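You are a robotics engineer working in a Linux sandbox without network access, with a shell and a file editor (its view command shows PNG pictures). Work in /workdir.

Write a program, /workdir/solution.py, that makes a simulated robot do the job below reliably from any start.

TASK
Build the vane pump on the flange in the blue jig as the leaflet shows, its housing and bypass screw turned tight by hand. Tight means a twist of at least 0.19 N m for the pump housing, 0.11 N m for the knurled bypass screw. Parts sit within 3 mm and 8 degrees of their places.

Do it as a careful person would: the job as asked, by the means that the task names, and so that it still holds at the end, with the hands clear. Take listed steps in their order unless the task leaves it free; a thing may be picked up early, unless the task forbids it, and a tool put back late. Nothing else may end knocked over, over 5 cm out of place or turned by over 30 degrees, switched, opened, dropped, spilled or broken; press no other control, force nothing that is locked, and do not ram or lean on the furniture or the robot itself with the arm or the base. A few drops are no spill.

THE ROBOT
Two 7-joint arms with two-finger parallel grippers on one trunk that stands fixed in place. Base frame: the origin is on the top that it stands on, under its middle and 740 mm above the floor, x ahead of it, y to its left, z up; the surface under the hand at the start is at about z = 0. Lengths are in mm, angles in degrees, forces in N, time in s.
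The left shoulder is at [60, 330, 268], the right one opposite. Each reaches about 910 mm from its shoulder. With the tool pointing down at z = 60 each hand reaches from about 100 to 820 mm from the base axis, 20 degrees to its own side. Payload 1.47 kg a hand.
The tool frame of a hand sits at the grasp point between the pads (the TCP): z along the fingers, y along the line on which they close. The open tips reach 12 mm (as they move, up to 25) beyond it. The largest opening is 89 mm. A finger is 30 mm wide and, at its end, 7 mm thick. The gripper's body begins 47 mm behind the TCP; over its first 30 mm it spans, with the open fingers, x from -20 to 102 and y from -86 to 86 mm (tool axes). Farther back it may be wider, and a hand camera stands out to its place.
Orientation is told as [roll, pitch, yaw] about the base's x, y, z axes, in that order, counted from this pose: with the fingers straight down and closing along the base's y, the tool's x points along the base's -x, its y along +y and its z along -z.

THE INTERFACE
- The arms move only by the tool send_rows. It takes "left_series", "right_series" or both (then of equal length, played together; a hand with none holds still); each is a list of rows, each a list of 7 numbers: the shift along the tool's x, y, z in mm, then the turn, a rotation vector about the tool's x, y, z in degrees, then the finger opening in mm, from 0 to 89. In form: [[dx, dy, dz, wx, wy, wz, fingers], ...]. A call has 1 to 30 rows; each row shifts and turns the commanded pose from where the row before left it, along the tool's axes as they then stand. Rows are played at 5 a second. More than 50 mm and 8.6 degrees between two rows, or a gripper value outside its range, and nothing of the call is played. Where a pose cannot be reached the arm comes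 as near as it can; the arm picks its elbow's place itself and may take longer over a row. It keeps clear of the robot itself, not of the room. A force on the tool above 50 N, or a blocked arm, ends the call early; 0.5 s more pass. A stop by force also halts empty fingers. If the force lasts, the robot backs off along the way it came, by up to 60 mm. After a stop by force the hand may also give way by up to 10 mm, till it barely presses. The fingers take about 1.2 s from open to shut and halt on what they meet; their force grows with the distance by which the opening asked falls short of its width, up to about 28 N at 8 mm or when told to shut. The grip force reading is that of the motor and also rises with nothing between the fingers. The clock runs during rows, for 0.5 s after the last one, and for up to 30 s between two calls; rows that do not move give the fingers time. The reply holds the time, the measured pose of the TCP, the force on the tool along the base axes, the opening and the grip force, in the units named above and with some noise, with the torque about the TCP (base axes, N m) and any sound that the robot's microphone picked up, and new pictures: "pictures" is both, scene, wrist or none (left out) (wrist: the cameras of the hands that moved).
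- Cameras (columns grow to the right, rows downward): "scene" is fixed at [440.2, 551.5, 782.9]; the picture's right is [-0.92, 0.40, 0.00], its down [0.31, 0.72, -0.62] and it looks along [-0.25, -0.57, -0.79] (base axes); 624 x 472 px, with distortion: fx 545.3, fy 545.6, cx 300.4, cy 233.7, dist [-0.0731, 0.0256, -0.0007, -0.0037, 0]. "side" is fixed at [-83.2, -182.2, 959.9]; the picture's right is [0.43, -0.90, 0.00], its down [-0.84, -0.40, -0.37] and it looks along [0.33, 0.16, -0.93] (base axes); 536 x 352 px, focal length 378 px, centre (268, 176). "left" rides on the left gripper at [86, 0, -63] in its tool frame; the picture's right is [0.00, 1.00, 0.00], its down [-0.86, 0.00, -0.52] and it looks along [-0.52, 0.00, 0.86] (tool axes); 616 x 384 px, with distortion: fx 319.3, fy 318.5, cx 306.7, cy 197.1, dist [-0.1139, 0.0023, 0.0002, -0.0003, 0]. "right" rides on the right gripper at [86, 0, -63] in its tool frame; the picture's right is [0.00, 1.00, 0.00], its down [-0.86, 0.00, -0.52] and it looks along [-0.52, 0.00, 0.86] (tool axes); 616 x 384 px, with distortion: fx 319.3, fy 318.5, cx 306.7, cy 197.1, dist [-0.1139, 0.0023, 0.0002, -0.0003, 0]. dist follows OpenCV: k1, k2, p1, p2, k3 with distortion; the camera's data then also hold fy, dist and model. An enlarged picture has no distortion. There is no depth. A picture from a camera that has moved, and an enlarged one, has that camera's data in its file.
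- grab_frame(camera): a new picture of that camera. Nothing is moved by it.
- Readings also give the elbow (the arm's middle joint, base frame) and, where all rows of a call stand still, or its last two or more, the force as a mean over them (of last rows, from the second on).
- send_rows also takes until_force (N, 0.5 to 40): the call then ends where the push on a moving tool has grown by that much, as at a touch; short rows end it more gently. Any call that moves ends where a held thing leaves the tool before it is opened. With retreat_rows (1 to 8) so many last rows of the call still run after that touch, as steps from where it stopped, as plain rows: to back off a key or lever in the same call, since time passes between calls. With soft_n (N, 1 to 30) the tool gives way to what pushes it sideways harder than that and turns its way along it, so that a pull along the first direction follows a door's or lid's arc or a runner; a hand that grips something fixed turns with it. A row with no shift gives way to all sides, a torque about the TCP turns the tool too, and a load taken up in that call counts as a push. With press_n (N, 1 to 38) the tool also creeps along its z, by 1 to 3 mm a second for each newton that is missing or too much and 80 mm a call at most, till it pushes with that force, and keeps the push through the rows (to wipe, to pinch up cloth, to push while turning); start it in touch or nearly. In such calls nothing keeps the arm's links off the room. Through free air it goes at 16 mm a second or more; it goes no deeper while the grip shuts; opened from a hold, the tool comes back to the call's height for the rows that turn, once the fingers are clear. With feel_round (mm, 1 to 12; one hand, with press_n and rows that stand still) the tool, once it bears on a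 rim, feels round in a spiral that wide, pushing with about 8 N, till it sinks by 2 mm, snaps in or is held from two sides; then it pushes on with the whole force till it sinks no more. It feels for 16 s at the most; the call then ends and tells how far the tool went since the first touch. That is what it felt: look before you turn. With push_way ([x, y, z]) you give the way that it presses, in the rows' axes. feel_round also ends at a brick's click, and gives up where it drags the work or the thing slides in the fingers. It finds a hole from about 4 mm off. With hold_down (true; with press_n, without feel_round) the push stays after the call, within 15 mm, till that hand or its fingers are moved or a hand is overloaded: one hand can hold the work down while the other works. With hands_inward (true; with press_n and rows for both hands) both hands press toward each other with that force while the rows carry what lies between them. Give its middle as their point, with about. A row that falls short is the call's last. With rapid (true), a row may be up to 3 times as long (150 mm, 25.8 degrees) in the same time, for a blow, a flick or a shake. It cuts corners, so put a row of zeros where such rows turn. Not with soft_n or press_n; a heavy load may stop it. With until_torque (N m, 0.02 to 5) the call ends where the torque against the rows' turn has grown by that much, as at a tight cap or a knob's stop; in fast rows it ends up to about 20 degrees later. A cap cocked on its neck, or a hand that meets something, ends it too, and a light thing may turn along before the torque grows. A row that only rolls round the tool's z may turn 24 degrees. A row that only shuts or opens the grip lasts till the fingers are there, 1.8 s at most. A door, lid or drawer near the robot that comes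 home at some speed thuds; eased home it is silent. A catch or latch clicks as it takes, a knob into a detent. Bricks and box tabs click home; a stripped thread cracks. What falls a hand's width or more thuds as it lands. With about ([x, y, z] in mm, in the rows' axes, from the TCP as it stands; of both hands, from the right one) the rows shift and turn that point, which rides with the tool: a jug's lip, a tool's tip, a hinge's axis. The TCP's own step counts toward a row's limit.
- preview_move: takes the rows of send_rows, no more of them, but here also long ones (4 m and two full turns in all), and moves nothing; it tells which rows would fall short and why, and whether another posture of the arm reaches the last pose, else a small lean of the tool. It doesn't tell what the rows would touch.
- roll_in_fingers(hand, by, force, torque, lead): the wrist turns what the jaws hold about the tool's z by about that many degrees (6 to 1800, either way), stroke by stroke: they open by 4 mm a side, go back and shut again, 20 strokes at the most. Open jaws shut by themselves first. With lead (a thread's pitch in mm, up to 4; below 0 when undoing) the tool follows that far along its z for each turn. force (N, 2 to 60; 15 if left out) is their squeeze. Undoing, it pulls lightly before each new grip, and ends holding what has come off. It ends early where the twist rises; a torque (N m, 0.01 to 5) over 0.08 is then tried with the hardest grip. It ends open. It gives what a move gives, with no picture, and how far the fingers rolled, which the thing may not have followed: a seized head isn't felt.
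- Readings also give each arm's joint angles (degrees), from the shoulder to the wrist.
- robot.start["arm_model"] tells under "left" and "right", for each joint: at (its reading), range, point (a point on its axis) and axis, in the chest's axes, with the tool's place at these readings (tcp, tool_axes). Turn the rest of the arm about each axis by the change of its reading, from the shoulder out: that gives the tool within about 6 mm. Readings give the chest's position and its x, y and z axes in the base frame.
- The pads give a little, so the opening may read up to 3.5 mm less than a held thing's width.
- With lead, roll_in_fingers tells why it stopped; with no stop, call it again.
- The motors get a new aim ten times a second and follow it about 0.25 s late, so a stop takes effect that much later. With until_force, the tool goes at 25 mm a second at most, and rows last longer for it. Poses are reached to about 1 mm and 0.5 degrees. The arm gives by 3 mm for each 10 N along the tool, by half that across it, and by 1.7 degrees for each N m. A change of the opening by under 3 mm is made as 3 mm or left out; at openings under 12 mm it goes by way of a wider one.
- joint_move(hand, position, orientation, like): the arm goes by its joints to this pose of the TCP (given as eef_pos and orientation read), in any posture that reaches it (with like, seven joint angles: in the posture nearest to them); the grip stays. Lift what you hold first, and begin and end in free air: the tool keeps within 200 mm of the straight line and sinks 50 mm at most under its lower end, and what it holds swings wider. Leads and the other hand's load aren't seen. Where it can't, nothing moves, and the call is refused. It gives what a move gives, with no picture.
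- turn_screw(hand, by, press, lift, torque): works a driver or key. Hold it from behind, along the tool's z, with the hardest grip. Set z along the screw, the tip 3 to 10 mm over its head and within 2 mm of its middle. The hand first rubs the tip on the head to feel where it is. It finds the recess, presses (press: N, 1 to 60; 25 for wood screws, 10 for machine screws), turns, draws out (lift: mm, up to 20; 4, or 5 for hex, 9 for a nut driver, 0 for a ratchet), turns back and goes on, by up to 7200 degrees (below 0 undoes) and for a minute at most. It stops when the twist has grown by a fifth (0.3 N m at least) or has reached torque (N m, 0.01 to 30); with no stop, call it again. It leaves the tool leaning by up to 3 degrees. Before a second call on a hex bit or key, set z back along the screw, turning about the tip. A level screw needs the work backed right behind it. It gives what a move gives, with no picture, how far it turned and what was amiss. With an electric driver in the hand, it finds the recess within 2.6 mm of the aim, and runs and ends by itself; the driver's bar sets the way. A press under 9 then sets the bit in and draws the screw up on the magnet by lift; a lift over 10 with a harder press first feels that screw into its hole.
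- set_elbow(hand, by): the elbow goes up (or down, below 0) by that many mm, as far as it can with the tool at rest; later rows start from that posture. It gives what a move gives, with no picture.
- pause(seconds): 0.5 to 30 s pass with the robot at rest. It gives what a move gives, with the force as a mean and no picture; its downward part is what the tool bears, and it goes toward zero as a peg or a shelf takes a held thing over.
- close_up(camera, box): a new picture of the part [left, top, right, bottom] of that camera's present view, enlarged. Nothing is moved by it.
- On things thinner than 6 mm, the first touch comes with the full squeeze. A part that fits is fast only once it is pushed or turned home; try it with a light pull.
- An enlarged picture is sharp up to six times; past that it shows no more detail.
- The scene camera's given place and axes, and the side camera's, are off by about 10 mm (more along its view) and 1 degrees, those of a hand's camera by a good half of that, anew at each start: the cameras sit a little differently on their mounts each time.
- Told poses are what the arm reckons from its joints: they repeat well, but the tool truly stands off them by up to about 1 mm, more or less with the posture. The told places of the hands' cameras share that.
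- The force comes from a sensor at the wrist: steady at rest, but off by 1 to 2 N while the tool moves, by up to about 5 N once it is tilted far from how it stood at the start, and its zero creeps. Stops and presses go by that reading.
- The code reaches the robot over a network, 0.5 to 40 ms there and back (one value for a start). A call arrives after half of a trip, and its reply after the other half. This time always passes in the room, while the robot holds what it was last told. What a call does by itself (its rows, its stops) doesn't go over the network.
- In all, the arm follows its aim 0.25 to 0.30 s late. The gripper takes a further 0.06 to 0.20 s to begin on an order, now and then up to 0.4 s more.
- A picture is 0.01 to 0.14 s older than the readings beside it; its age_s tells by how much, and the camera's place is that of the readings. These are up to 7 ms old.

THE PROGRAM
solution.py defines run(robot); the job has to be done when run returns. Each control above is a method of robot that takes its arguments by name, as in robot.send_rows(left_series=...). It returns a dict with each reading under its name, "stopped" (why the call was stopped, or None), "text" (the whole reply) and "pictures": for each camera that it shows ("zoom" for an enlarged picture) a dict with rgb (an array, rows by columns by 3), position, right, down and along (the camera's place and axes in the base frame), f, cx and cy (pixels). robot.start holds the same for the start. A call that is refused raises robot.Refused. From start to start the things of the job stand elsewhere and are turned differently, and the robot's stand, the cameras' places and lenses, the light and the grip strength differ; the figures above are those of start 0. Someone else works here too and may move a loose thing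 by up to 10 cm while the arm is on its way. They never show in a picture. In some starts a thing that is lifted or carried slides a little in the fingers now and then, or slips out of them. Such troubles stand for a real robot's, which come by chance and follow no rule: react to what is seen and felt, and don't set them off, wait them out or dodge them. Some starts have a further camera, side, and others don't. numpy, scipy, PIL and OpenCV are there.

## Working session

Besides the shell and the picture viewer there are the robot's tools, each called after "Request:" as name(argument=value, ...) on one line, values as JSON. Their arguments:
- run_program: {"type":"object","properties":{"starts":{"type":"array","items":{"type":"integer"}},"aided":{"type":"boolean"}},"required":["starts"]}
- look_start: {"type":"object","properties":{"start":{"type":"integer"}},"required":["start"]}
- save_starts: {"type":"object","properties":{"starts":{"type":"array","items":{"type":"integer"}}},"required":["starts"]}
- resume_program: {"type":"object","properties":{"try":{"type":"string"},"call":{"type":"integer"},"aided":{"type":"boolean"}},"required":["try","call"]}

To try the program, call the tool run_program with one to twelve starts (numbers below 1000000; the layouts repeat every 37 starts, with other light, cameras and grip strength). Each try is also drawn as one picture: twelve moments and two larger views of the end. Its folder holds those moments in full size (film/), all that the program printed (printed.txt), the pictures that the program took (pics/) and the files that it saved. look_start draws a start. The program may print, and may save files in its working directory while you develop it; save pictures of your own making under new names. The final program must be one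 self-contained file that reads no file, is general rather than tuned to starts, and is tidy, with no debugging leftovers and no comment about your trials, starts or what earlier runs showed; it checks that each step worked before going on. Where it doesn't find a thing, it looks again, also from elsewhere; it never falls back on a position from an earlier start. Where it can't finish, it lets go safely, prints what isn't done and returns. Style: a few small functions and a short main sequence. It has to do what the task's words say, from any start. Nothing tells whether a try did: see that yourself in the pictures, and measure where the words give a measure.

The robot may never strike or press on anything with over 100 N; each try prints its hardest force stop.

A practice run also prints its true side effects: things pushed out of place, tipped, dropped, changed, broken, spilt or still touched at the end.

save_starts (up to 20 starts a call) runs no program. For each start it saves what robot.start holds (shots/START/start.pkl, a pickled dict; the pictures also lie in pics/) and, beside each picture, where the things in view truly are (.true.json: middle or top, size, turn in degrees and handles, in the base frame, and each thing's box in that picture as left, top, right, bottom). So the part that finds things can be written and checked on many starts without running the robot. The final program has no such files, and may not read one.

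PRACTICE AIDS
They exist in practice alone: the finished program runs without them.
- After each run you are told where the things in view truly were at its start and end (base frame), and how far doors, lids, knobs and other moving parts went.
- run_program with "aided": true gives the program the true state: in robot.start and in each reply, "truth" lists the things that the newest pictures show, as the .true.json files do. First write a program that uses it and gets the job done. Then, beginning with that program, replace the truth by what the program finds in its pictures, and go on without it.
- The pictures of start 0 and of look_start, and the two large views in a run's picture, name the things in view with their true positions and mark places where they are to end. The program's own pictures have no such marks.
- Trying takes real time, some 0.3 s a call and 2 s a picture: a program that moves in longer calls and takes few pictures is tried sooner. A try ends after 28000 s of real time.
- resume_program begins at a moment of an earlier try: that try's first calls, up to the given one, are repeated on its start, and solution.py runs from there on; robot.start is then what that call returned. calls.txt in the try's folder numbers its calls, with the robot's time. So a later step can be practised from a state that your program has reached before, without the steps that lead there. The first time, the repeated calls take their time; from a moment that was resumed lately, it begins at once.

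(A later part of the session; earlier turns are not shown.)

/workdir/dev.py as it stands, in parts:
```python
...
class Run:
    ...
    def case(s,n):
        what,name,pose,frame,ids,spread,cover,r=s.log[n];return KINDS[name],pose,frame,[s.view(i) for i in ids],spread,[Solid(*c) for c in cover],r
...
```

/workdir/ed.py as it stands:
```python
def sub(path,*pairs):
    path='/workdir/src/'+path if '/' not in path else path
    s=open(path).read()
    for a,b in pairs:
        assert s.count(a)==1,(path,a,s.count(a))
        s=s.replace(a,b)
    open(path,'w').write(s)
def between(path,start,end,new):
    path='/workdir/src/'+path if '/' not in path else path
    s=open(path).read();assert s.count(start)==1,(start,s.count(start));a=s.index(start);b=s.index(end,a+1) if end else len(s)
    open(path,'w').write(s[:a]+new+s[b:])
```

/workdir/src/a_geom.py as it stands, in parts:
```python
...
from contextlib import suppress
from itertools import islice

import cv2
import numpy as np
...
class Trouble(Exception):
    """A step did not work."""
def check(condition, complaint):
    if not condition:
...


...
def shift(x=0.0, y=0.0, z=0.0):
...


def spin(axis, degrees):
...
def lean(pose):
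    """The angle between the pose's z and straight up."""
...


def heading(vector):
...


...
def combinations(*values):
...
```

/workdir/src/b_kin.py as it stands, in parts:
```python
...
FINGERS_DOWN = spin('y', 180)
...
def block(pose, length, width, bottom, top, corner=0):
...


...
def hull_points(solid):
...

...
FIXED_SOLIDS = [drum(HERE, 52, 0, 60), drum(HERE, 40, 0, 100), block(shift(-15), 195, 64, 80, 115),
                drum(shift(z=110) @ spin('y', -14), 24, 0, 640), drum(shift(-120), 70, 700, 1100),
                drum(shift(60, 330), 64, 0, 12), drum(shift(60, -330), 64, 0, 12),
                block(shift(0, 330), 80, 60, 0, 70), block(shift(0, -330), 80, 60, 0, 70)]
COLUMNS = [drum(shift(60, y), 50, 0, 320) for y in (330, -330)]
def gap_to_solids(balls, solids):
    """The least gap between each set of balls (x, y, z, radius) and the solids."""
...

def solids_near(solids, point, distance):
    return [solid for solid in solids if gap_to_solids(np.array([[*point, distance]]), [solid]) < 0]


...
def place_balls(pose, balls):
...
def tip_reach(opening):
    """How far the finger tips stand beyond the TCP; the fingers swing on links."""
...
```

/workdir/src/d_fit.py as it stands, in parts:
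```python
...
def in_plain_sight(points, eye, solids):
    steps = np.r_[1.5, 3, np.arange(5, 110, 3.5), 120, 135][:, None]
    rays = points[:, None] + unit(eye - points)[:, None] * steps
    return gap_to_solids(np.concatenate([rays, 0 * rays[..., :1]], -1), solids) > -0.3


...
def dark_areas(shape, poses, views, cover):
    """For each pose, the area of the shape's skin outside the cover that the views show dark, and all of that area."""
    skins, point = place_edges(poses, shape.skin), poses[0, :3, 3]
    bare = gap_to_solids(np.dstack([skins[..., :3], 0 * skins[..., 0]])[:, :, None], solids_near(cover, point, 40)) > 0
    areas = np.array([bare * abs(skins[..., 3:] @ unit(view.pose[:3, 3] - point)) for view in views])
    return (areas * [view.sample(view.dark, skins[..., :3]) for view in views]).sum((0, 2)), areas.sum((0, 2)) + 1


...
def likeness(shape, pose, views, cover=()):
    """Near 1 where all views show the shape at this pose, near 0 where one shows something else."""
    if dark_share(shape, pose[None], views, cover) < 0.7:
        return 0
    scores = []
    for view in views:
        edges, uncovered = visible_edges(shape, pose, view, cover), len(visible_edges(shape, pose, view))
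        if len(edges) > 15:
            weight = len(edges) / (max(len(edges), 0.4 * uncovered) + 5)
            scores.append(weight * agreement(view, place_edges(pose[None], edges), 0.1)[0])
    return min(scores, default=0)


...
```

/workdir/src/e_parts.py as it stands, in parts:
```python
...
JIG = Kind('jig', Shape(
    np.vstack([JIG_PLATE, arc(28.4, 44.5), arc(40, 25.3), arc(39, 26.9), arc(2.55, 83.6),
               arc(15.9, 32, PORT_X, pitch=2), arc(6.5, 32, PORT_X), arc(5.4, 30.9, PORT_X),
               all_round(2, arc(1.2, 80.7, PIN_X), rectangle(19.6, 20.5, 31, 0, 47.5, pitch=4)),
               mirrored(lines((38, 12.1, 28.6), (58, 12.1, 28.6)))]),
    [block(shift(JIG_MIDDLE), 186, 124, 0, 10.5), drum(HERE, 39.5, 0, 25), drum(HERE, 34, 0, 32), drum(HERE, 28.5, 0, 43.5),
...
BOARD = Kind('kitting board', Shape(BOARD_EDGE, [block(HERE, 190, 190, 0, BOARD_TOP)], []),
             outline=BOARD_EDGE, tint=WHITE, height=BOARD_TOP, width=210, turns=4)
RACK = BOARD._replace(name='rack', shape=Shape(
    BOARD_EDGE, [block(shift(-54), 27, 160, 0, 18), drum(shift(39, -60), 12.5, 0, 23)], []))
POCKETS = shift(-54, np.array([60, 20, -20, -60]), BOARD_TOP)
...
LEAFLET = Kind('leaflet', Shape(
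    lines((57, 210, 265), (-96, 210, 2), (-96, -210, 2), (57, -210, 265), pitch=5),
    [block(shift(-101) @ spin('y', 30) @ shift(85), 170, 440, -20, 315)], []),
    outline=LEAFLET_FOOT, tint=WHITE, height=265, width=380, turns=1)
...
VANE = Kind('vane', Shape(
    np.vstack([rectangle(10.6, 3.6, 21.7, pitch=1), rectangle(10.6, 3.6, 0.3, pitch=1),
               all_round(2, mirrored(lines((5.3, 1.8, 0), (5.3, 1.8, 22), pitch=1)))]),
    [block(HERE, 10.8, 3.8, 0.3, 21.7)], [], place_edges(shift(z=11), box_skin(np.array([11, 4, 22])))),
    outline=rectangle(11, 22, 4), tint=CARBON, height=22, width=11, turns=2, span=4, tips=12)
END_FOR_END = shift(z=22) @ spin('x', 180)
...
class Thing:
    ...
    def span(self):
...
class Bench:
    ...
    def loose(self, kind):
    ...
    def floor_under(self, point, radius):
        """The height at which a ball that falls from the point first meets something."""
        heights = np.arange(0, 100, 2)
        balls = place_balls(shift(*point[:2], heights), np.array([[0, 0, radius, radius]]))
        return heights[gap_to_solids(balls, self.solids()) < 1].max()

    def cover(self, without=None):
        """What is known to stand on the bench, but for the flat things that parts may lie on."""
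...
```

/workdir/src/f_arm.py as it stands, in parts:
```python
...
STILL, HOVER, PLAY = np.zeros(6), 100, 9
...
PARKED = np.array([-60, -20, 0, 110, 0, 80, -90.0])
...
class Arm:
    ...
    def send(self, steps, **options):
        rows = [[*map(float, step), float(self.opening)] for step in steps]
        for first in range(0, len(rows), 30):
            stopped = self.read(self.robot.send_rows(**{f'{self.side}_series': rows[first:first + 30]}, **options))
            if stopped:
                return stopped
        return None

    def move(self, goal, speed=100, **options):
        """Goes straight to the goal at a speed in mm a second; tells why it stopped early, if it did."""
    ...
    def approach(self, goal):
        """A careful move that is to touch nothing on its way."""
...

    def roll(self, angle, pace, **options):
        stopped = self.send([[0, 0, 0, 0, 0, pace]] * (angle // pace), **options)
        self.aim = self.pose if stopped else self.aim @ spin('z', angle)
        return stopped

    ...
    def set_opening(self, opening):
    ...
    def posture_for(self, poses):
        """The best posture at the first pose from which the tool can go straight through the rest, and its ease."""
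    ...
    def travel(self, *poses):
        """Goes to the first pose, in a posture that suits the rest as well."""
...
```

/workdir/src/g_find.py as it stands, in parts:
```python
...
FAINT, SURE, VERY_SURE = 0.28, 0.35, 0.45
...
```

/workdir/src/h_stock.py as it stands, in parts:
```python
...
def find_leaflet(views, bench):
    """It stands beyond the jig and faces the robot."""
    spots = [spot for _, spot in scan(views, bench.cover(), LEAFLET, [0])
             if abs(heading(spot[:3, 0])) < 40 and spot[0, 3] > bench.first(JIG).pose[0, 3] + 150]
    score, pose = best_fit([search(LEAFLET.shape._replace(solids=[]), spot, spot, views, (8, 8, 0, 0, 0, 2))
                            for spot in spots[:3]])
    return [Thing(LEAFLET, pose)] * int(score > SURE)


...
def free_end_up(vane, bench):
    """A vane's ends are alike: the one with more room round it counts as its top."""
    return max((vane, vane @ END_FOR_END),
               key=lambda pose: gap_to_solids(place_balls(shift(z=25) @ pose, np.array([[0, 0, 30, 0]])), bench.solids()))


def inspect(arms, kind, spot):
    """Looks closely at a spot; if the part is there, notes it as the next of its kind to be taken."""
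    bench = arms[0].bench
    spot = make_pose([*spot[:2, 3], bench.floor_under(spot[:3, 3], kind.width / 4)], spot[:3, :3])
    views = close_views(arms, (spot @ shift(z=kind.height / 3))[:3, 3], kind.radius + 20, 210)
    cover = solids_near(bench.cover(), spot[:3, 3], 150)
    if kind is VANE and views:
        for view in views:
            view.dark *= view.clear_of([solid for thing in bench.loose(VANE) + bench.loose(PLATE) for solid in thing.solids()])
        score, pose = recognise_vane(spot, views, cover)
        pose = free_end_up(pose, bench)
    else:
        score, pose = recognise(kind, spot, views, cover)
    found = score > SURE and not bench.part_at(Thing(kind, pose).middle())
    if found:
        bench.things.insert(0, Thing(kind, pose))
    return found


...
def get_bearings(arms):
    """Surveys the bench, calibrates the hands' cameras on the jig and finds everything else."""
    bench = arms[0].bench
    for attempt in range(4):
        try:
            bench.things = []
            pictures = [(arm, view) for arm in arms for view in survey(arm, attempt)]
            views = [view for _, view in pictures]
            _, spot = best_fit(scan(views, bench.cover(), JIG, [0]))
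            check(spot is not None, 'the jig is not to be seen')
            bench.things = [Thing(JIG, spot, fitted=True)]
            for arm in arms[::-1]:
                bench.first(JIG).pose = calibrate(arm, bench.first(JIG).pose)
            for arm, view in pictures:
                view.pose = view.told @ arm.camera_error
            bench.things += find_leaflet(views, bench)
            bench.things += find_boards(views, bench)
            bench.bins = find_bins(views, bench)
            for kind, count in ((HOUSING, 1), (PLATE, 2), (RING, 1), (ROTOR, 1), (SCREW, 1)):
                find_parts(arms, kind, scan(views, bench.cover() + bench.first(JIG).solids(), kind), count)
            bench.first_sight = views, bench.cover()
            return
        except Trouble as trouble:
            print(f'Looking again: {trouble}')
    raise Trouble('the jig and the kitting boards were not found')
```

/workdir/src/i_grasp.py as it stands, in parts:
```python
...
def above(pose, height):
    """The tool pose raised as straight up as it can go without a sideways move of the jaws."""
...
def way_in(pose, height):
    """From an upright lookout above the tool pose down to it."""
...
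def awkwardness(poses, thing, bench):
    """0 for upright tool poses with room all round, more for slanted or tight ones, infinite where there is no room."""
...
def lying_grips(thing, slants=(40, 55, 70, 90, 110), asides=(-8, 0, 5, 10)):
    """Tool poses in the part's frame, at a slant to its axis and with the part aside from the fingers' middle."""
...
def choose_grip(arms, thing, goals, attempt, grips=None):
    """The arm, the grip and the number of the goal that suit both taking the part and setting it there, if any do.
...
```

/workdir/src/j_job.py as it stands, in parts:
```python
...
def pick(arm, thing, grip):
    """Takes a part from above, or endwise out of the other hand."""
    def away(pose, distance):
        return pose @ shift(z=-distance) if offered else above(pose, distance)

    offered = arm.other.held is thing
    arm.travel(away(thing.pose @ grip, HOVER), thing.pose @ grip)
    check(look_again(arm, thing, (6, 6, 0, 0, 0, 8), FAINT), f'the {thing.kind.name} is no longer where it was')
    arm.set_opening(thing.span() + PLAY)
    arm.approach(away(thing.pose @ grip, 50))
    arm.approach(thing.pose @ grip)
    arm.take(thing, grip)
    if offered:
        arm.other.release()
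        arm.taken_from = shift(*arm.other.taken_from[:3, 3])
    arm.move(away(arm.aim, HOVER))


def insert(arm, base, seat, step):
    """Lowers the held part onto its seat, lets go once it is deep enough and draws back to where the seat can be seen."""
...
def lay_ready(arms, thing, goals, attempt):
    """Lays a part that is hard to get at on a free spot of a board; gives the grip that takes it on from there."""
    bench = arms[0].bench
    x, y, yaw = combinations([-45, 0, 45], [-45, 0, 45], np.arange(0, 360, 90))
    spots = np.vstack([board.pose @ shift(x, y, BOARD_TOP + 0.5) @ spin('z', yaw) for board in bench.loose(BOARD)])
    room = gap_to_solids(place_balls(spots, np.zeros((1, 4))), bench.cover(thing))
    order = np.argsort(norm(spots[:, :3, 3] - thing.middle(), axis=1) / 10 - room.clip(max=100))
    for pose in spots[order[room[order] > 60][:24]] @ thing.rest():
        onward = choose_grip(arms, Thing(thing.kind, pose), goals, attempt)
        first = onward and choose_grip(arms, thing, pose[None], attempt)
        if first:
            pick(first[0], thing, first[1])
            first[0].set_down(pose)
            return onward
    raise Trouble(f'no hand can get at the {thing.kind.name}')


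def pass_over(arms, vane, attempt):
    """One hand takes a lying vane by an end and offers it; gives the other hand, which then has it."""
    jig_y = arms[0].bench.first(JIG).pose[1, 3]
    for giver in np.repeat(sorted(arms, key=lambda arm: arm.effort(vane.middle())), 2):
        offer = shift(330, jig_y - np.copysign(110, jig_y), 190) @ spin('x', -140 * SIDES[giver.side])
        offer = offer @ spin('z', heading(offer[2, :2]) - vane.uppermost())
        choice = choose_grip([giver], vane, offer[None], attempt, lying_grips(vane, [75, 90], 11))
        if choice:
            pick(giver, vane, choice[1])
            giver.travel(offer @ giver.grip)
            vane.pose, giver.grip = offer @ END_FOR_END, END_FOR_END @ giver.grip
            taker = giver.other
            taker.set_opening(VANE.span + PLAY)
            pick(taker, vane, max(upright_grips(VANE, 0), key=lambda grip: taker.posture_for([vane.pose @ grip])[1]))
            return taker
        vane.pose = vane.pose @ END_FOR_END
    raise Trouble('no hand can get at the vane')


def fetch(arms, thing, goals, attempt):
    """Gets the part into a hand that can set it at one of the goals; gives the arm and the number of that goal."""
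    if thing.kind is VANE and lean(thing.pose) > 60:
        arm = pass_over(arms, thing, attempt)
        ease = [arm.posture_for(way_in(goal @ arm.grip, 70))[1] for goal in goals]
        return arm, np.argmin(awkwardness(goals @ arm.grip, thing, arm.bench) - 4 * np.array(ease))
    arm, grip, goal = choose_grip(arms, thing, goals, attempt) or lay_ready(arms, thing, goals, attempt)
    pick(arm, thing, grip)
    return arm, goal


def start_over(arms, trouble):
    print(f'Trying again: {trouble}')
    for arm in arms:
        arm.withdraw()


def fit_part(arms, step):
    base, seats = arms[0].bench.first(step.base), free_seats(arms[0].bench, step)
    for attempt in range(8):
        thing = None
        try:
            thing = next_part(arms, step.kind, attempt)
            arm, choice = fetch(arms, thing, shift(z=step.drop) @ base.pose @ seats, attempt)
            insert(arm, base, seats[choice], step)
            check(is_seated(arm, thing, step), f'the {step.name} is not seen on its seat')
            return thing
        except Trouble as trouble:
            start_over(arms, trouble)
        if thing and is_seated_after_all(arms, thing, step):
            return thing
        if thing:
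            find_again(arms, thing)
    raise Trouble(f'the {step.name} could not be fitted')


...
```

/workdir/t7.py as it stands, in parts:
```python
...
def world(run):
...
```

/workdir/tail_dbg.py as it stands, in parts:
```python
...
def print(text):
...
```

View /workdir/pics/m44.png

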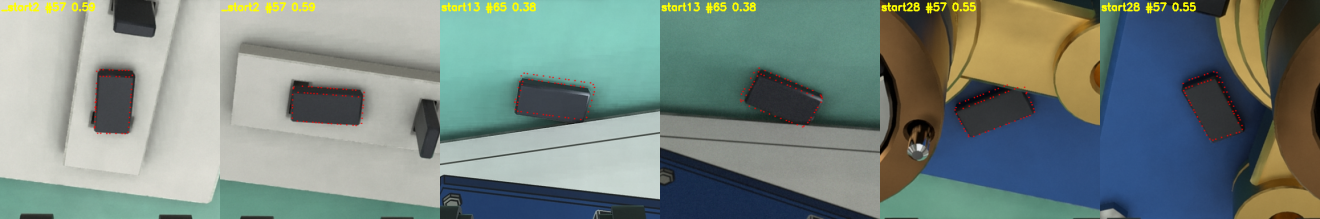

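```bash
cd /workdir && python - <<'E'
from ed import *
sub('b_kin.py',('''def solids_near(solids, point, distance):
    return [solid for solid in solids if gap_to_solids(np.array([[*point, distance]]), [solid]) < 0]
''','''def gap_at(points, solids):
    return gap_to_solids(np.insert(points, 3, 0, axis=-1)[..., None, :], solids)


def solids_near(solids, point, distance):
    return [solid for solid in solids if gap_at(point, [solid]) < distance]
'''))
sub('d_fit.py',("    return gap_to_solids(np.concatenate([rays, 0 * rays[..., :1]], -1), solids) > -0.3\n","    return gap_to_solids(np.insert(rays, 3, 0, axis=-1), solids) > -0.3\n"),
("gap_to_solids(np.dstack([skins[..., :3], 0 * skins[..., 0]])[:, :, None], solids_near(cover, point, 40)) > 0","gap_at(skins[..., :3], solids_near(cover, point, 40)) > 0"),
("    return min(scores, default=0)\n","    return median_low(scores or [0])\n"),
("Near 1 where all views show the shape at this pose, near 0 where one shows something else.","Near 1 where most of the views show the shape at this pose, else near 0."))
sub('a_geom.py',("from itertools import islice\n","from itertools import islice\nfrom statistics import median_low\n"))
sub('e_parts.py',("block(shift(-54), 27, 160, 0, 18)","block(shift(-54), 27, 160, 8, 15)"),
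("[block(shift(-101) @ spin('y', 30) @ shift(85), 170, 440, -20, 315)]","[block(shift(-97) @ spin('y', 30) @ shift(85), 170, 440, 0, 315)]"),
('''        balls = place_balls(shift(*point[:2], heights), np.array([[0, 0, radius, radius]]))
        return heights[gap_to_solids(balls, self.solids()) < 1].max()
''','''        return heights[gap_at(shift(*point[:2], heights + radius)[:, :3, 3], self.solids()) < radius + 1].max()
'''))
between('h_stock.py',"    return max((vane, vane @ END_FOR_END),","def inspect(",'''    return max(vane, vane @ END_FOR_END, key=lambda pose: gap_at((shift(z=25) @ pose @ shift(z=30))[:3, 3], bench.solids()))


''')
sub('h_stock.py',("    return [Thing(LEAFLET, pose)] * int(score > SURE)\n","    return [Thing(LEAFLET, pose)] if score > FAINT else []\n"),
("            bench.things += find_leaflet(views, bench)\n","            bench.things += find_leaflet(views, bench)\n            check(bench.loose(LEAFLET) or attempt > 1, 'the leaflet is not to be seen')\n"))
sub('f_arm.py',("    def roll(",'''    def touch_down(self, depth):
        self.move(shift(z=-depth) @ self.aim, speed=5, until_force=3)

    def roll('''))
sub('j_job.py',("    arm.approach(thing.pose @ grip)\n","    arm.approach(thing.pose @ grip)\n    if thing.span() != thing.kind.span:\n        arm.touch_down(3)\n"),
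("gap_to_solids(place_balls(spots, np.zeros((1, 4))), bench.cover(thing))","gap_at(spots[:, :3, 3], bench.cover(thing))"),
("            return onward\n    raise Trouble(f'no hand can get at the {thing.kind.name}')\n","            return onward\n    return None\n"),
("    raise Trouble('no hand can get at the vane')\n","    return None\n"),("for attempt in range(8):","for attempt in range(10):"))
between('j_job.py',"def fetch(","def start_over(",'''def way_into_the_open(thing, bench, attempt):
    """A short, free, level shift that gives the part more room, and keeps it on its top if that can be."""
    turn, length = combinations(np.arange(0, 360, 15), [15, 22, 30, 40, 60])
    ways, middle, solids = (spin('z', turn) @ shift(length))[:, :3, 3], thing.middle(), bench.solids(thing) + COLUMNS
    near = gap_at(middle + np.linspace(0, 1, 12)[:, None, None] * ways, solids)
    room = gap_at(middle + ways + [0, 0, 3 * thing.kind.width], solids) - 2 * abs(near[-1] - near[0]).clip(max=3)
    chance = np.random.default_rng(attempt).uniform(0, attempt, len(ways))
    return ways[np.argmax(room + chance - length / 8 - 100 * (near.min(0) < near[0] / 2))]


def drag_clear(arms, thing, attempt):
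    """Draws a part that no hand can grip into the open, with the shut fingers pressing on its top."""
    way = shift(*way_into_the_open(thing, arms[0].bench, attempt))
    top = shift(*thing.middle()[:2], max(hull_points(solid)[:, 2].max() for solid in thing.solids()))
    yaw, slant, aside = combinations(np.arange(0, 360, 15), [-20, 0, 20], [-11, 0, 11])
    touches = spin('z', yaw) @ FINGERS_DOWN @ spin('x', slant) @ shift(aside, 0, -tip_reach(0))
    choice = choose_grip(arms, Thing(thing.kind._replace(span=0), top), (way @ top)[None], attempt, touches)
    if choice:
        arm, start = choice[0], top @ choice[1]
        arm.travel(above(start, HOVER), start, way @ start)
        arm.set_opening(0)
        arm.approach(above(start, 4))
        arm.touch_down(6 + top[2, 3] - thing.middle()[2])
        arm.move(way @ arm.aim, speed=12, press_n=4)


def fetch(arms, thing, goals, attempt):
    """Gets the part into a hand that can set it at one of the goals; gives the arm and the number of that goal."""
    if thing.kind is VANE and lean(thing.pose) > 60:
        if arm := pass_over(arms, thing, attempt):
            ease = np.array([arm.posture_for(way_in(goal @ arm.grip, 70))[1] for goal in goals])
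            return arm, np.argmin(awkwardness(goals @ arm.grip, thing, arm.bench) - 4 * ease)
    elif choice := choose_grip(arms, thing, goals, attempt) or lay_ready(arms, thing, goals, attempt):
        arm, grip, goal = choice
        pick(arm, thing, grip)
        return arm, goal
    drag_clear(arms, thing, attempt)
    raise Trouble(f'no hand could grip the {thing.kind.name} where it lay')


''')
E
cat > t24.py <<'E'
# rebuild the bench at a logged recognise case and try the planners
from t7 import *
import dev
def at(run,n=None):
    R=Run(run);k=int(run.split('start')[1])%37;b,arms=world(k);n=n or [n for n,l in enumerate(R.log) if l[0]=='recognise'][-1];K,_,_,V,_,c,r=R.case(n)
    jig=[l for l in R.log if l[0]=='calibrate'][-1][7][1];b.things=[Thing(JIG,jig,True)]+b.loose(BOARD)+b.loose(RACK)+b.loose(LEAFLET)
    b.bins=[s for s in c[len(FIXED_SOLIDS)+2:] if s.half[1]<79];t=Thing(K,r[1]);b.things.append(t)
    if K is VANE: t.pose=free_end_up(t.pose,b)
    for a in arms: a.joints=PARKED.copy()
    return R,b,arms,t
if __name__=='__main__':
  for run in sys.argv[1:]:
    R,b,arms,t=at(run)
    for f in ('travel','set_opening','approach','touch_down','move'): setattr(Arm,f,lambda s,*a,f=f,**k:print(s.side,heading(-a[1][:3,0]).round(),(180-lean(a[1])).round()) if f=='travel' else 0)
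    print(run,t.middle(),way_into_the_open(t,b,1),np.isfinite(awkwardness(t.pose@lying_grips(t,[75,90],11),t,b)));drag_clear(arms,t,1)
    t.pose=shift(*way_into_the_open(t,b,1))@t.pose;print(awkwardness(t.pose@lying_grips(t,[75,90],11),t,b))
E
python t24.py 032_start2 032_start13 032_start28
```

```text
032_start2 [196.33   3.57  18.52] [-3.88 14.49  0.  ] [False False  True  True]
left 120.0 0.0
[ inf  inf 0.74 0.74]
032_start13 [489.26  23.17   8.94] [-14.49  -3.88   0.  ] [ True  True  True  True]
left -15.0 0.0
[0.64 0.64 0.69 0.69]
032_start28 [271.6   33.81  13.79] [-19.05 -11.     0.  ] [False False False False]
left -150.0 0.0
[ inf  inf 1.03 1.03]
```

```bash
cd /workdir && ls && wc -l src/*.py && cp -r src bak/src_07 && cat build.sh && cat tail_dbg.py tail_drop.py
```

```text
bak
build.sh
dev.py
ed.py
head_t.py
kin0.py
lg.sh
lib0.py
lr.sh
m_all.py
m_jig.py
m_parts.py
m_reach.py
mont.py
pics
runs
shots
show.py
solution.py
src
start0
summ.py
t1.py
t10.py
t11.py
t12.py
t13.py
t14.py
t15.py
t16.py
t17.py
t18.py
t19.py
t2.py
t20.py
t21.py
t22.py
t23.py
t24.py
t3.py
t4.py
t5.py
t6.py
t7.py
t8.py
t9.py
tail_dbg.py
tail_drop.py
tail_mech.py
tail_mech2.py
tail_screw.py
tail_sil.py
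tr.sh
truth.py
   90 src/a_geom.py
  130 src/b_kin.py
   64 src/c_view.py
  184 src/d_fit.py
  175 src/e_parts.py
  245 src/f_arm.py
  132 src/g_find.py
  144 src/h_stock.py
   82 src/i_grasp.py
  305 src/j_job.py
 1551 total
#!/bin/sh
cd /workdir; cat src/*.py "$@" > solution.py; python -c "import ast;ast.parse(open('solution.py').read())" && wc -l solution.py


# ---- debug
import pickle, time as _time
np.set_printoptions(precision=1, suppress=True, linewidth=200)
_LOG, _VIEWS, _T0, _ST = [], [], _time.time(), dict(depth=0, truth=[], t=0)
_F, _print = open('log.txt', 'w'), print
def _p(*a): _print(f"[{_ST['t']:.0f}|{_time.time()-_T0:.0f}|c{_ST.get('n',0)}]", *a, file=_F, flush=True)
def print(text):
    _p('>>>', text)
    if not text.startswith('Trying'): _print(text)
def _kind(shape): return next(k.name for k in (JIG, BOARD, LEAFLET, PLATE, RING, ROTOR, VANE, HOUSING, SCREW) if k.shape.edges is shape.edges)
def _vs(pose, name):
    K = next(k for k in (JIG, BOARD, LEAFLET, PLATE, RING, ROTOR, VANE, HOUSING, SCREW) if k.name == name); m = Thing(K, pose).middle()
    c = [t for t in _ST['truth'] if t['name'].endswith(name)]
    s = f'{m} lean {lean(pose):.0f}'
    if not c: return s
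    t = min(c, key=lambda t: norm(t['centre'] - m))
    return s + f" err {m - t['centre']} yaw {wrap(heading(pose[:3, 0]) - t['yaw'], 360 / K.turns):.0f} tilt {t.get('tilt')}"
def _true(frame, name):
    c = [place_points(inv(frame), [t['centre']])[0] for t in _ST['truth'] if t['name'].endswith(name)]
    return f'true {min(c, key=norm)}' if c else ''
_view_of = Arm.view_of
def _v(self, picture):
    v = _view_of(self, picture); v.id = len(_VIEWS)
    _VIEWS.append((self, {**{k: a for k, a in v.__dict__.items() if k not in ("tones", "field", "rgb", "fingers", "dark")}, 'fingers': [tuple(s) for s in v.fingers], 'png': cv2.imencode('.png', v.rgb)[1], 'truth': _ST['truth'], 'side': self.side, 'call': _ST.get('n')}))
    return v
Arm.view_of = _v
_search, _recognise, _scan, _run, _choose, _calibrate = search, recognise, scan, run, choose_grip, calibrate
def search(shape, pose, frame, views, spread, cover=()):
    r = _search(shape, pose, frame, views, spread, cover)
    if not _ST['depth']:
        _LOG.append(('search', _kind(shape), pose, frame, [v.id for v in views], spread, [tuple(s) for s in cover], r))
        _p(f' #{len(_LOG)-1} search', _kind(shape), f'{r[0]:.2f}', step_between(frame, r[1] @ inv(pose) @ frame), _vs(r[1], _kind(shape)), _true(frame, _kind(shape)))
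    return r
def recognise(kind, spot, views, cover):
    _ST['depth'] += 1; r = _recognise(kind, spot, views, cover); _ST['depth'] -= 1
    _LOG.append(('recognise', kind.name, spot, spot, [v.id for v in views], None, [tuple(s) for s in cover], r))
    _p(f' #{len(_LOG)-1} recognise', kind.name, len(views), spot[:3, 3], f'{r[0]:.2f}', _vs(r[1], kind.name)); return r
_rv = recognise_vane
def recognise_vane(spot, views, cover):
    _ST['depth'] += 1; r = _rv(spot, views, cover); _ST['depth'] -= 1
    _LOG.append(('recognise', 'vane', spot, spot, [v.id for v in views], None, [tuple(s) for s in cover], r))
    _p(f' #{len(_LOG)-1} recognise vane', len(views), spot[:3, 3], f'{r[0]:.2f}', _vs(r[1], 'vane')); return r
def calibrate(arm, spot):
    n = len(_VIEWS); _ST['depth'] += 1
    try: r = _calibrate(arm, spot)
    finally: _ST['depth'] -= 1
    _LOG.append(('calibrate', 'jig', spot, spot, list(range(n, len(_VIEWS))), None, [], (1, r)))
    _p(' calibrate', arm.side, step_between(HERE, arm.camera_error), r[:2, 3], f'{heading(r[:3, 0]):.1f}'); return r
def scan(views, cover, kind, *a, **k):
    r = _scan(views, cover, kind, *a, **k)
    _LOG.append(('scan', kind.name, None, None, [v.id for v in views], a, [tuple(s) for s in cover], r[:10]))
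    _p(f' #{len(_LOG)-1} scan', kind.name, len(views), ' '.join(f'{m:.2f}@{p[0,3]:.0f},{p[1,3]:.0f}' for m, p in r[:4])); return r
def choose_grip(arms, thing, *a):
    r = _choose(arms, thing, *a)
    if not r: return None
    G = thing.pose @ r[1]
    _p('GRIP', thing.kind.name, r[0].side, f'slant {180 - lean(r[1]):.0f} yaw {heading(-G[:3, 0]):.0f}'); return r
_bins = find_bins
def find_bins(*a):
    r = _bins(*a); _p('bins', [(s.pose[:2, 3], s.half[:2]) for s in r]); return r
class _Spy:
    def __init__(s, r): s.r, s.start, s.Refused = r, r.start, r.Refused
    def __getattr__(s, name):
        def call(**kw):
            try: o = getattr(s.r, name)(**kw)
            except s.Refused as e: _p('  refused', name, str(e)[:30], *[np.round(kw[k]) for k in ('position', 'orientation', 'like') if k in kw]); raise
            _ST['n'] = _ST.get('n', 0) + 1; _ST['t'] = o.get('time', _ST['t'])
            if o.get('truth') and o.get('pictures'): _ST['truth'] = o['truth']
            side = kw.get('hand') or ('left' if 'left_series' in kw else 'right')
            if o.get('stopped') or kw.get('until_force', 0) > 10 or 'sound' in o:
                _p('  ', name, {k: v for k, v in kw.items() if k[:3] in ('unt', 'fee')}, np.array(o[f'{side}_eef_pos']), 'F', np.array(o[f'{side}_wrist_force']), 'Mz', o[f'{side}_moment'][2], 'yaw', o[f'{side}_orientation'][2], 'w', o[f'{side}_grip_width'], str(o.get('stopped')).split(';')[0].split('): ')[-1][:150], o.get('sound', ''))
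            return o
        return call
def run(robot):
    try: _run(_Spy(robot))
    finally:
        _p('END')
        pickle.dump(dict(log=_LOG, views=[{**d, 'pose': d['told'] @ a.camera_error} for a, d in _VIEWS]), open('save.pkl', 'wb'))

# ---- practice: let go of parts on purpose
_go, _dropped = Arm.go, {}
def _go2(self, goal):
    if self.held and not self.other.held and _ST.get('left', 5) > 0 and _ST['rng'].random() < _ST['p'] and _dropped.get(self.held.kind.name, 0) < (2 if self.held.kind is VANE else 1):
        _ST['left'] = _ST.get('left', 5) - 1; _dropped[self.held.kind.name] = _dropped.get(self.held.kind.name, 0) + 1
        way = next(self.ways_to(goal), None); share = min(_ST['rng'].uniform(0, 1.2), 1)
        if way: self.jump(self.joints + share * (way[0] - self.joints))
        _p('>>> DROP', self.held.kind.name, self.pose[:3, 3].round())
        self.set_opening(self.span + PLAY); self.check_hold()
    _go(self, goal)
Arm.go = _go2
_run2 = run
def run(robot):
    _ST['rng'] = np.random.default_rng(int(abs(robot.start['left_eef_pos'][0]) * 10)); _ST['p'] = .4
    _run2(robot)
```

```bash
cd /workdir && cat src/j_job.py
```

```text
# ---------------------------------------------------------------- the steps of the job

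# A part goes to a seat on its base. It begins to enter so many mm above the seat, and may be let go at the drop above it.
Step = namedtuple('Step', 'name kind base seat entry drop')
# A threaded part sinks by its travel until it is tight; it is turned with the torque, well above the one asked for.
Thread = namedtuple('Thread', 'travel torque')
STEPS = [Step('lower end plate', PLATE, JIG, shift(z=44), 40, 2),
         Step('rotor', ROTOR, JIG, shift(z=53) @ spin('z', 45), 31, 2),
         Step('cam ring', RING, JIG, shift(z=53), 31, 2),
         *[Step(f'vane {number}', VANE, ROTOR, shift(13.7), 24, 14.5) for number in (1, 2, 3, 4)],
         Step('upper end plate', PLATE, JIG, shift(z=75), 9, 2),
         Step('housing', HOUSING, JIG, shift(z=37.5), 47, 8),
         Step('bypass screw', SCREW, JIG, shift(PORT_X, 0, 24), 8, 4)]
THREADS = {'housing': Thread(4.2, 0.28), 'bypass screw': Thread(6, 0.17)}
STROKE = 120


def look_again(arm, thing, spread, enough=SURE):
    """Corrects a thing's pose by a close picture from where the hand is; tells whether the thing was seen."""
    view = arm.close_up(thing.middle(), min(thing.kind.radius + 8, 70))
    frame = thing.pose if thing.hands else shift(*thing.middle())
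    score, pose = search(thing.kind.shape, thing.pose, frame, [view], spread, arm.bench.cover(thing))
    if score > enough:
        thing.pose = pose
    return score > enough


def look_at_base(arm, base):
    look_again(arm, base, (4, 4, 0, 0, 0, 1 if base.kind is JIG else 8))


def look_in_hand(arm):
    """Corrects the grip: between the pads a round part can slide, tip and roll."""
    kind = arm.held.kind
    arm.held.pose = arm.pose @ inv(arm.grip)
    view = arm.close_up(arm.held.middle(), kind.radius + 6)
    axis, across = arm.held.pose[:3, 2], arm.pose[:3, 1]
    frame = make_pose(arm.held.middle(), np.c_[np.cross(across, axis), across, axis])
    steady = search(kind.shape, arm.held.pose, frame, [view], (3, 1.5, 4, 0, 1, 8))
    slid = search(kind.shape, arm.held.pose, frame, [view], (9, 1.5, 10, 0, 20, 16))
    score, pose = best_fit([steady, (slid[0] - 0.06, slid[1])])
    check(score > 0.2, f'the {kind.name} is not to be seen in the hand')
    arm.held.pose, arm.grip = pose, inv(pose) @ arm.pose


def pick(arm, thing, grip):
    """Takes a part from above, or endwise out of the other hand."""
    def away(pose, distance):
        return pose @ shift(z=-distance) if offered else above(pose, distance)

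    offered = arm.other.held is thing
    arm.travel(away(thing.pose @ grip, HOVER), thing.pose @ grip)
    check(look_again(arm, thing, (6, 6, 0, 0, 0, 8), FAINT), f'the {thing.kind.name} is no longer where it was')
    arm.set_opening(thing.span() + PLAY)
    arm.approach(away(thing.pose @ grip, 50))
    arm.approach(thing.pose @ grip)
    if thing.span() != thing.kind.span:
        arm.touch_down(3)
    arm.take(thing, grip)
    if offered:
        arm.other.release()
        arm.taken_from = shift(*arm.other.taken_from[:3, 3])
    arm.move(away(arm.aim, HOVER))


def insert(arm, base, seat, step):
    """Lowers the held part onto its seat, lets go once it is deep enough and draws back to where the seat can be seen."""
    def goal(height):
        return shift(z=height) @ base.pose @ seat @ arm.grip

    def height():
        return arm.pose[2, 3] - goal(0)[2, 3]

    arm.travel(*way_in(goal(step.entry), 45), goal(step.drop))
    for _ in range(3):
        if step.kind is not VANE:
            look_in_hand(arm)
        look_at_base(arm, base)
        arm.move(goal(step.entry + 35))
        arm.approach(goal(step.entry + 5))
        arm.move(goal(step.drop - 3), speed=12, until_force=12)
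        if height() > step.drop:
            arm.feel_round()
            arm.move(shift(z=step.drop - 3 - height()) @ arm.aim, speed=12, until_force=12)
        if height() <= step.drop:
            arm.release()
        arm.move(shift(z=step.entry + 45 - height()) @ arm.aim)
        arm.move(righted(arm.aim))
        if not arm.held:
            return
    raise Trouble(f'the {step.name} does not go in')


def slot_is_filled(arm, vane):
    """The top of a seated vane is lighter than the black of an empty slot, and darker than the rotor on both sides."""
    view = arm.close_up(vane.middle(), VANE.radius + 8)
    tone = cv2.blur(view.tones[..., 1], (5, 5))
    points = [(0, 0, VANE.height), *zip(*combinations([-3, 1.5], [-4.5, 4.5], VANE.height))]
    top, *sides = view.sample(tone, place_points(vane.pose[None], points))[0]
    return np.percentile(tone, 2) + 0.45 < top < min(sides) - 0.25


def free_seats(bench, step):
    """The poses on the base that the step's part may still take."""
    seats = np.vstack(step.base.symmetries[:, None] @ step.seat @ step.kind.symmetries)
    for thing in bench.things:
        if thing.fitted and thing.kind is step.kind:
            seats = seats[norm((bench.first(step.base).pose @ seats - thing.pose)[:, :3, 3], axis=1) > 10]
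    return seats


def is_seated(arm, thing, step):
    """Looks from where the hand is whether the part sits on the nearest seat, and if so notes it as fitted."""
    base, last = arm.bench.first(step.base), thing.pose
    nearest = min(free_seats(arm.bench, step), key=lambda seat: norm((base.pose @ seat - last)[:2, 3]))
    thing.pose = base.pose @ nearest
    look_at_base(arm, base)
    seat = thing.pose = base.pose @ nearest
    if thing.kind is VANE:
        thing.fitted = slot_is_filled(arm, thing)
    else:
        thing.fitted = look_again(arm, thing, (1, 1, 15, 0, 0, 20)) and abs((seat - thing.pose)[2, 3]) < 3
    thing.pose = shift(z=(seat - thing.pose)[2, 3]) @ thing.pose if thing.fitted else last
    return thing.fitted


def is_seated_after_all(arms, thing, step):
    """Looks from other places whether a part that left the fingers over its seat sits on it."""
    seat = Thing(thing.kind, arms[0].bench.first(step.base).pose @ step.seat).middle()
    return norm((thing.middle() - seat)[:2]) < 35 and any(
        look_around(arm, seat, 20, [200]) and is_seated(arm, thing, step) for arm in arms)


def lay_ready(arms, thing, goals, attempt):
    """Lays a part that is hard to get at on a free spot of a board; gives the grip that takes it on from there."""
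    bench = arms[0].bench
    x, y, yaw = combinations([-45, 0, 45], [-45, 0, 45], np.arange(0, 360, 90))
    spots = np.vstack([board.pose @ shift(x, y, BOARD_TOP + 0.5) @ spin('z', yaw) for board in bench.loose(BOARD)])
    room = gap_at(spots[:, :3, 3], bench.cover(thing))
    order = np.argsort(norm(spots[:, :3, 3] - thing.middle(), axis=1) / 10 - room.clip(max=100))
    for pose in spots[order[room[order] > 60][:24]] @ thing.rest():
        onward = choose_grip(arms, Thing(thing.kind, pose), goals, attempt)
        first = onward and choose_grip(arms, thing, pose[None], attempt)
        if first:
            pick(first[0], thing, first[1])
            first[0].set_down(pose)
            return onward
    return None


def pass_over(arms, vane, attempt):
    """One hand takes a lying vane by an end and offers it; gives the other hand, which then has it."""
    jig_y = arms[0].bench.first(JIG).pose[1, 3]
    for giver in np.repeat(sorted(arms, key=lambda arm: arm.effort(vane.middle())), 2):
        offer = shift(330, jig_y - np.copysign(110, jig_y), 190) @ spin('x', -140 * SIDES[giver.side])
        offer = offer @ spin('z', heading(offer[2, :2]) - vane.uppermost())
        choice = choose_grip([giver], vane, offer[None], attempt, lying_grips(vane, [75, 90], 11))
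        if choice:
            pick(giver, vane, choice[1])
            giver.travel(offer @ giver.grip)
            vane.pose, giver.grip = offer @ END_FOR_END, END_FOR_END @ giver.grip
            taker = giver.other
            taker.set_opening(VANE.span + PLAY)
            pick(taker, vane, max(upright_grips(VANE, 0), key=lambda grip: taker.posture_for([vane.pose @ grip])[1]))
            return taker
        vane.pose = vane.pose @ END_FOR_END
    return None


def way_into_the_open(thing, bench, attempt):
    """A short, free, level shift that gives the part more room, and keeps it on its top if that can be."""
    turn, length = combinations(np.arange(0, 360, 15), [15, 22, 30, 40, 60])
    ways, middle, solids = (spin('z', turn) @ shift(length))[:, :3, 3], thing.middle(), bench.solids(thing) + COLUMNS
    near = gap_at(middle + np.linspace(0, 1, 12)[:, None, None] * ways, solids)
    room = gap_at(middle + ways + [0, 0, 3 * thing.kind.width], solids) - 2 * abs(near[-1] - near[0]).clip(max=3)
    chance = np.random.default_rng(attempt).uniform(0, attempt, len(ways))
    return ways[np.argmax(room + chance - length / 8 - 100 * (near.min(0) < near[0] / 2))]


def drag_clear(arms, thing, attempt):
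    """Draws a part that no hand can grip into the open, with the shut fingers pressing on its top."""
    way = shift(*way_into_the_open(thing, arms[0].bench, attempt))
    top = shift(*thing.middle()[:2], max(hull_points(solid)[:, 2].max() for solid in thing.solids()))
    yaw, slant, aside = combinations(np.arange(0, 360, 15), [-20, 0, 20], [-11, 0, 11])
    touches = spin('z', yaw) @ FINGERS_DOWN @ spin('x', slant) @ shift(aside, 0, -tip_reach(0))
    choice = choose_grip(arms, Thing(thing.kind._replace(span=0), top), (way @ top)[None], attempt, touches)
    if choice:
        arm, start = choice[0], top @ choice[1]
        arm.travel(above(start, HOVER), start, way @ start)
        arm.set_opening(0)
        arm.approach(above(start, 4))
        arm.touch_down(6 + top[2, 3] - thing.middle()[2])
        arm.move(way @ arm.aim, speed=12, press_n=4)


def fetch(arms, thing, goals, attempt):
    """Gets the part into a hand that can set it at one of the goals; gives the arm and the number of that goal."""
    if thing.kind is VANE and lean(thing.pose) > 60:
        if arm := pass_over(arms, thing, attempt):
            ease = np.array([arm.posture_for(way_in(goal @ arm.grip, 70))[1] for goal in goals])
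            return arm, np.argmin(awkwardness(goals @ arm.grip, thing, arm.bench) - 4 * ease)
    elif choice := choose_grip(arms, thing, goals, attempt) or lay_ready(arms, thing, goals, attempt):
        arm, grip, goal = choice
        pick(arm, thing, grip)
        return arm, goal
    drag_clear(arms, thing, attempt)
    raise Trouble(f'no hand could grip the {thing.kind.name} where it lay')


def start_over(arms, trouble):
    print(f'Trying again: {trouble}')
    for arm in arms:
        arm.withdraw()


def fit_part(arms, step):
    base, seats = arms[0].bench.first(step.base), free_seats(arms[0].bench, step)
    for attempt in range(10):
        thing = None
        try:
            thing = next_part(arms, step.kind, attempt)
            arm, choice = fetch(arms, thing, shift(z=step.drop) @ base.pose @ seats, attempt)
            insert(arm, base, seats[choice], step)
            check(is_seated(arm, thing, step), f'the {step.name} is not seen on its seat')
            return thing
        except Trouble as trouble:
            start_over(arms, trouble)
        if thing and is_seated_after_all(arms, thing, step):
            return thing
        if thing:
            find_again(arms, thing)
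    raise Trouble(f'the {step.name} could not be fitted')


def choose_strokes(arms, thing):
    """The arm, and the grip at which each stroke begins, with the most room for turning the part."""
    kind, solids = thing.kind, arms[0].bench.solids(thing) + COLUMNS
    grips = shift(z=kind.tips + tip_reach(kind.span)) @ spin('z', np.arange(0, 360, 15)) @ FINGERS_DOWN
    strokes = thing.pose @ grips[:, None] @ spin('z', np.linspace(0, STROKE, 9))
    gaps = hand_gap(strokes, kind.span + PLAY, solids).min(1).clip(max=6)
    merit, choice = best_fit([(gaps[k] * arm.posture_for([above(strokes[k, 0], 70), *strokes[k, ::4]])[1]
                               - arm.effort(thing.middle()) / 10, (arm, grips[k]))
                              for k in np.nonzero(gaps > gaps.max() - 1)[0] for arm in arms])
    check(merit > 0, f'there is no room to turn the {kind.name}')
    return choice


def screw_down(arm, thing, torque):
    """Turns the part stroke by stroke until two strokes running have met the torque."""
    start, resisted = arm.aim, 0
    for _ in range(30):
        arm.set_opening(thing.kind.span - 10)
        check(abs(arm.width - thing.kind.span) < 3, f'the {thing.kind.name} is not between the fingers')
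        stopped = arm.roll(STROKE, 4 if resisted else 12, until_torque=torque)
        resisted = resisted + 1 if stopped else 0
        arm.set_opening(thing.kind.span + PLAY)
        if resisted == 2:
            return
        arm.move(start)
    raise Trouble(f'the {thing.kind.name} does not get tight')


def tighten(arms, thing, thread):
    home = thing.pose[2, 3] - thread.travel
    for _ in range(3):
        try:
            arm, grip = choose_strokes(arms, thing)
            start = thing.pose @ grip
            arm.travel(above(start, 70), *(start @ spin('z', np.linspace(0, STROKE, 3))))
            before = thing.pose
            check(look_again(arm, thing, (4, 4, 0, 0, 0, 30)), f'the {thing.kind.name} is not on its thread')
            start = shift(*(thing.pose - before)[:3, 3]) @ start
            arm.set_opening(thing.kind.span + PLAY)
            arm.approach(above(start, 55))
            arm.approach(start)
            screw_down(arm, thing, thread.torque)
            arm.move(above(arm.aim, 70))
            check(look_again(arm, thing, (0.5, 0.5, 10, 0, 0, 45)) and abs(thing.pose[2, 3] - home) < 2,
                  f'the {thing.kind.name} is not all the way down')
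            return
        except Trouble as trouble:
            start_over(arms, trouble)
    raise Trouble(f'the {thing.kind.name} could not be tightened')


def run(robot):
    bench = Bench()
    arms = [Arm(robot, side, bench) for side in SIDES]
    arms[0].other, arms[1].other = arms[::-1]
    to_do = list(STEPS)
    try:
        get_bearings(arms)
        while to_do:
            part = fit_part(arms, to_do[0])
            if to_do[0].name in THREADS:
                tighten(arms, part, THREADS[to_do[0].name])
            to_do.pop(0)
        print('The pump is built.')
    except Trouble as trouble:
        print(f'Stopped, as {trouble}. Not done: {", ".join(step.name for step in to_do)}.')
    for arm in arms:
        with suppress(Trouble):
            arm.park()
```

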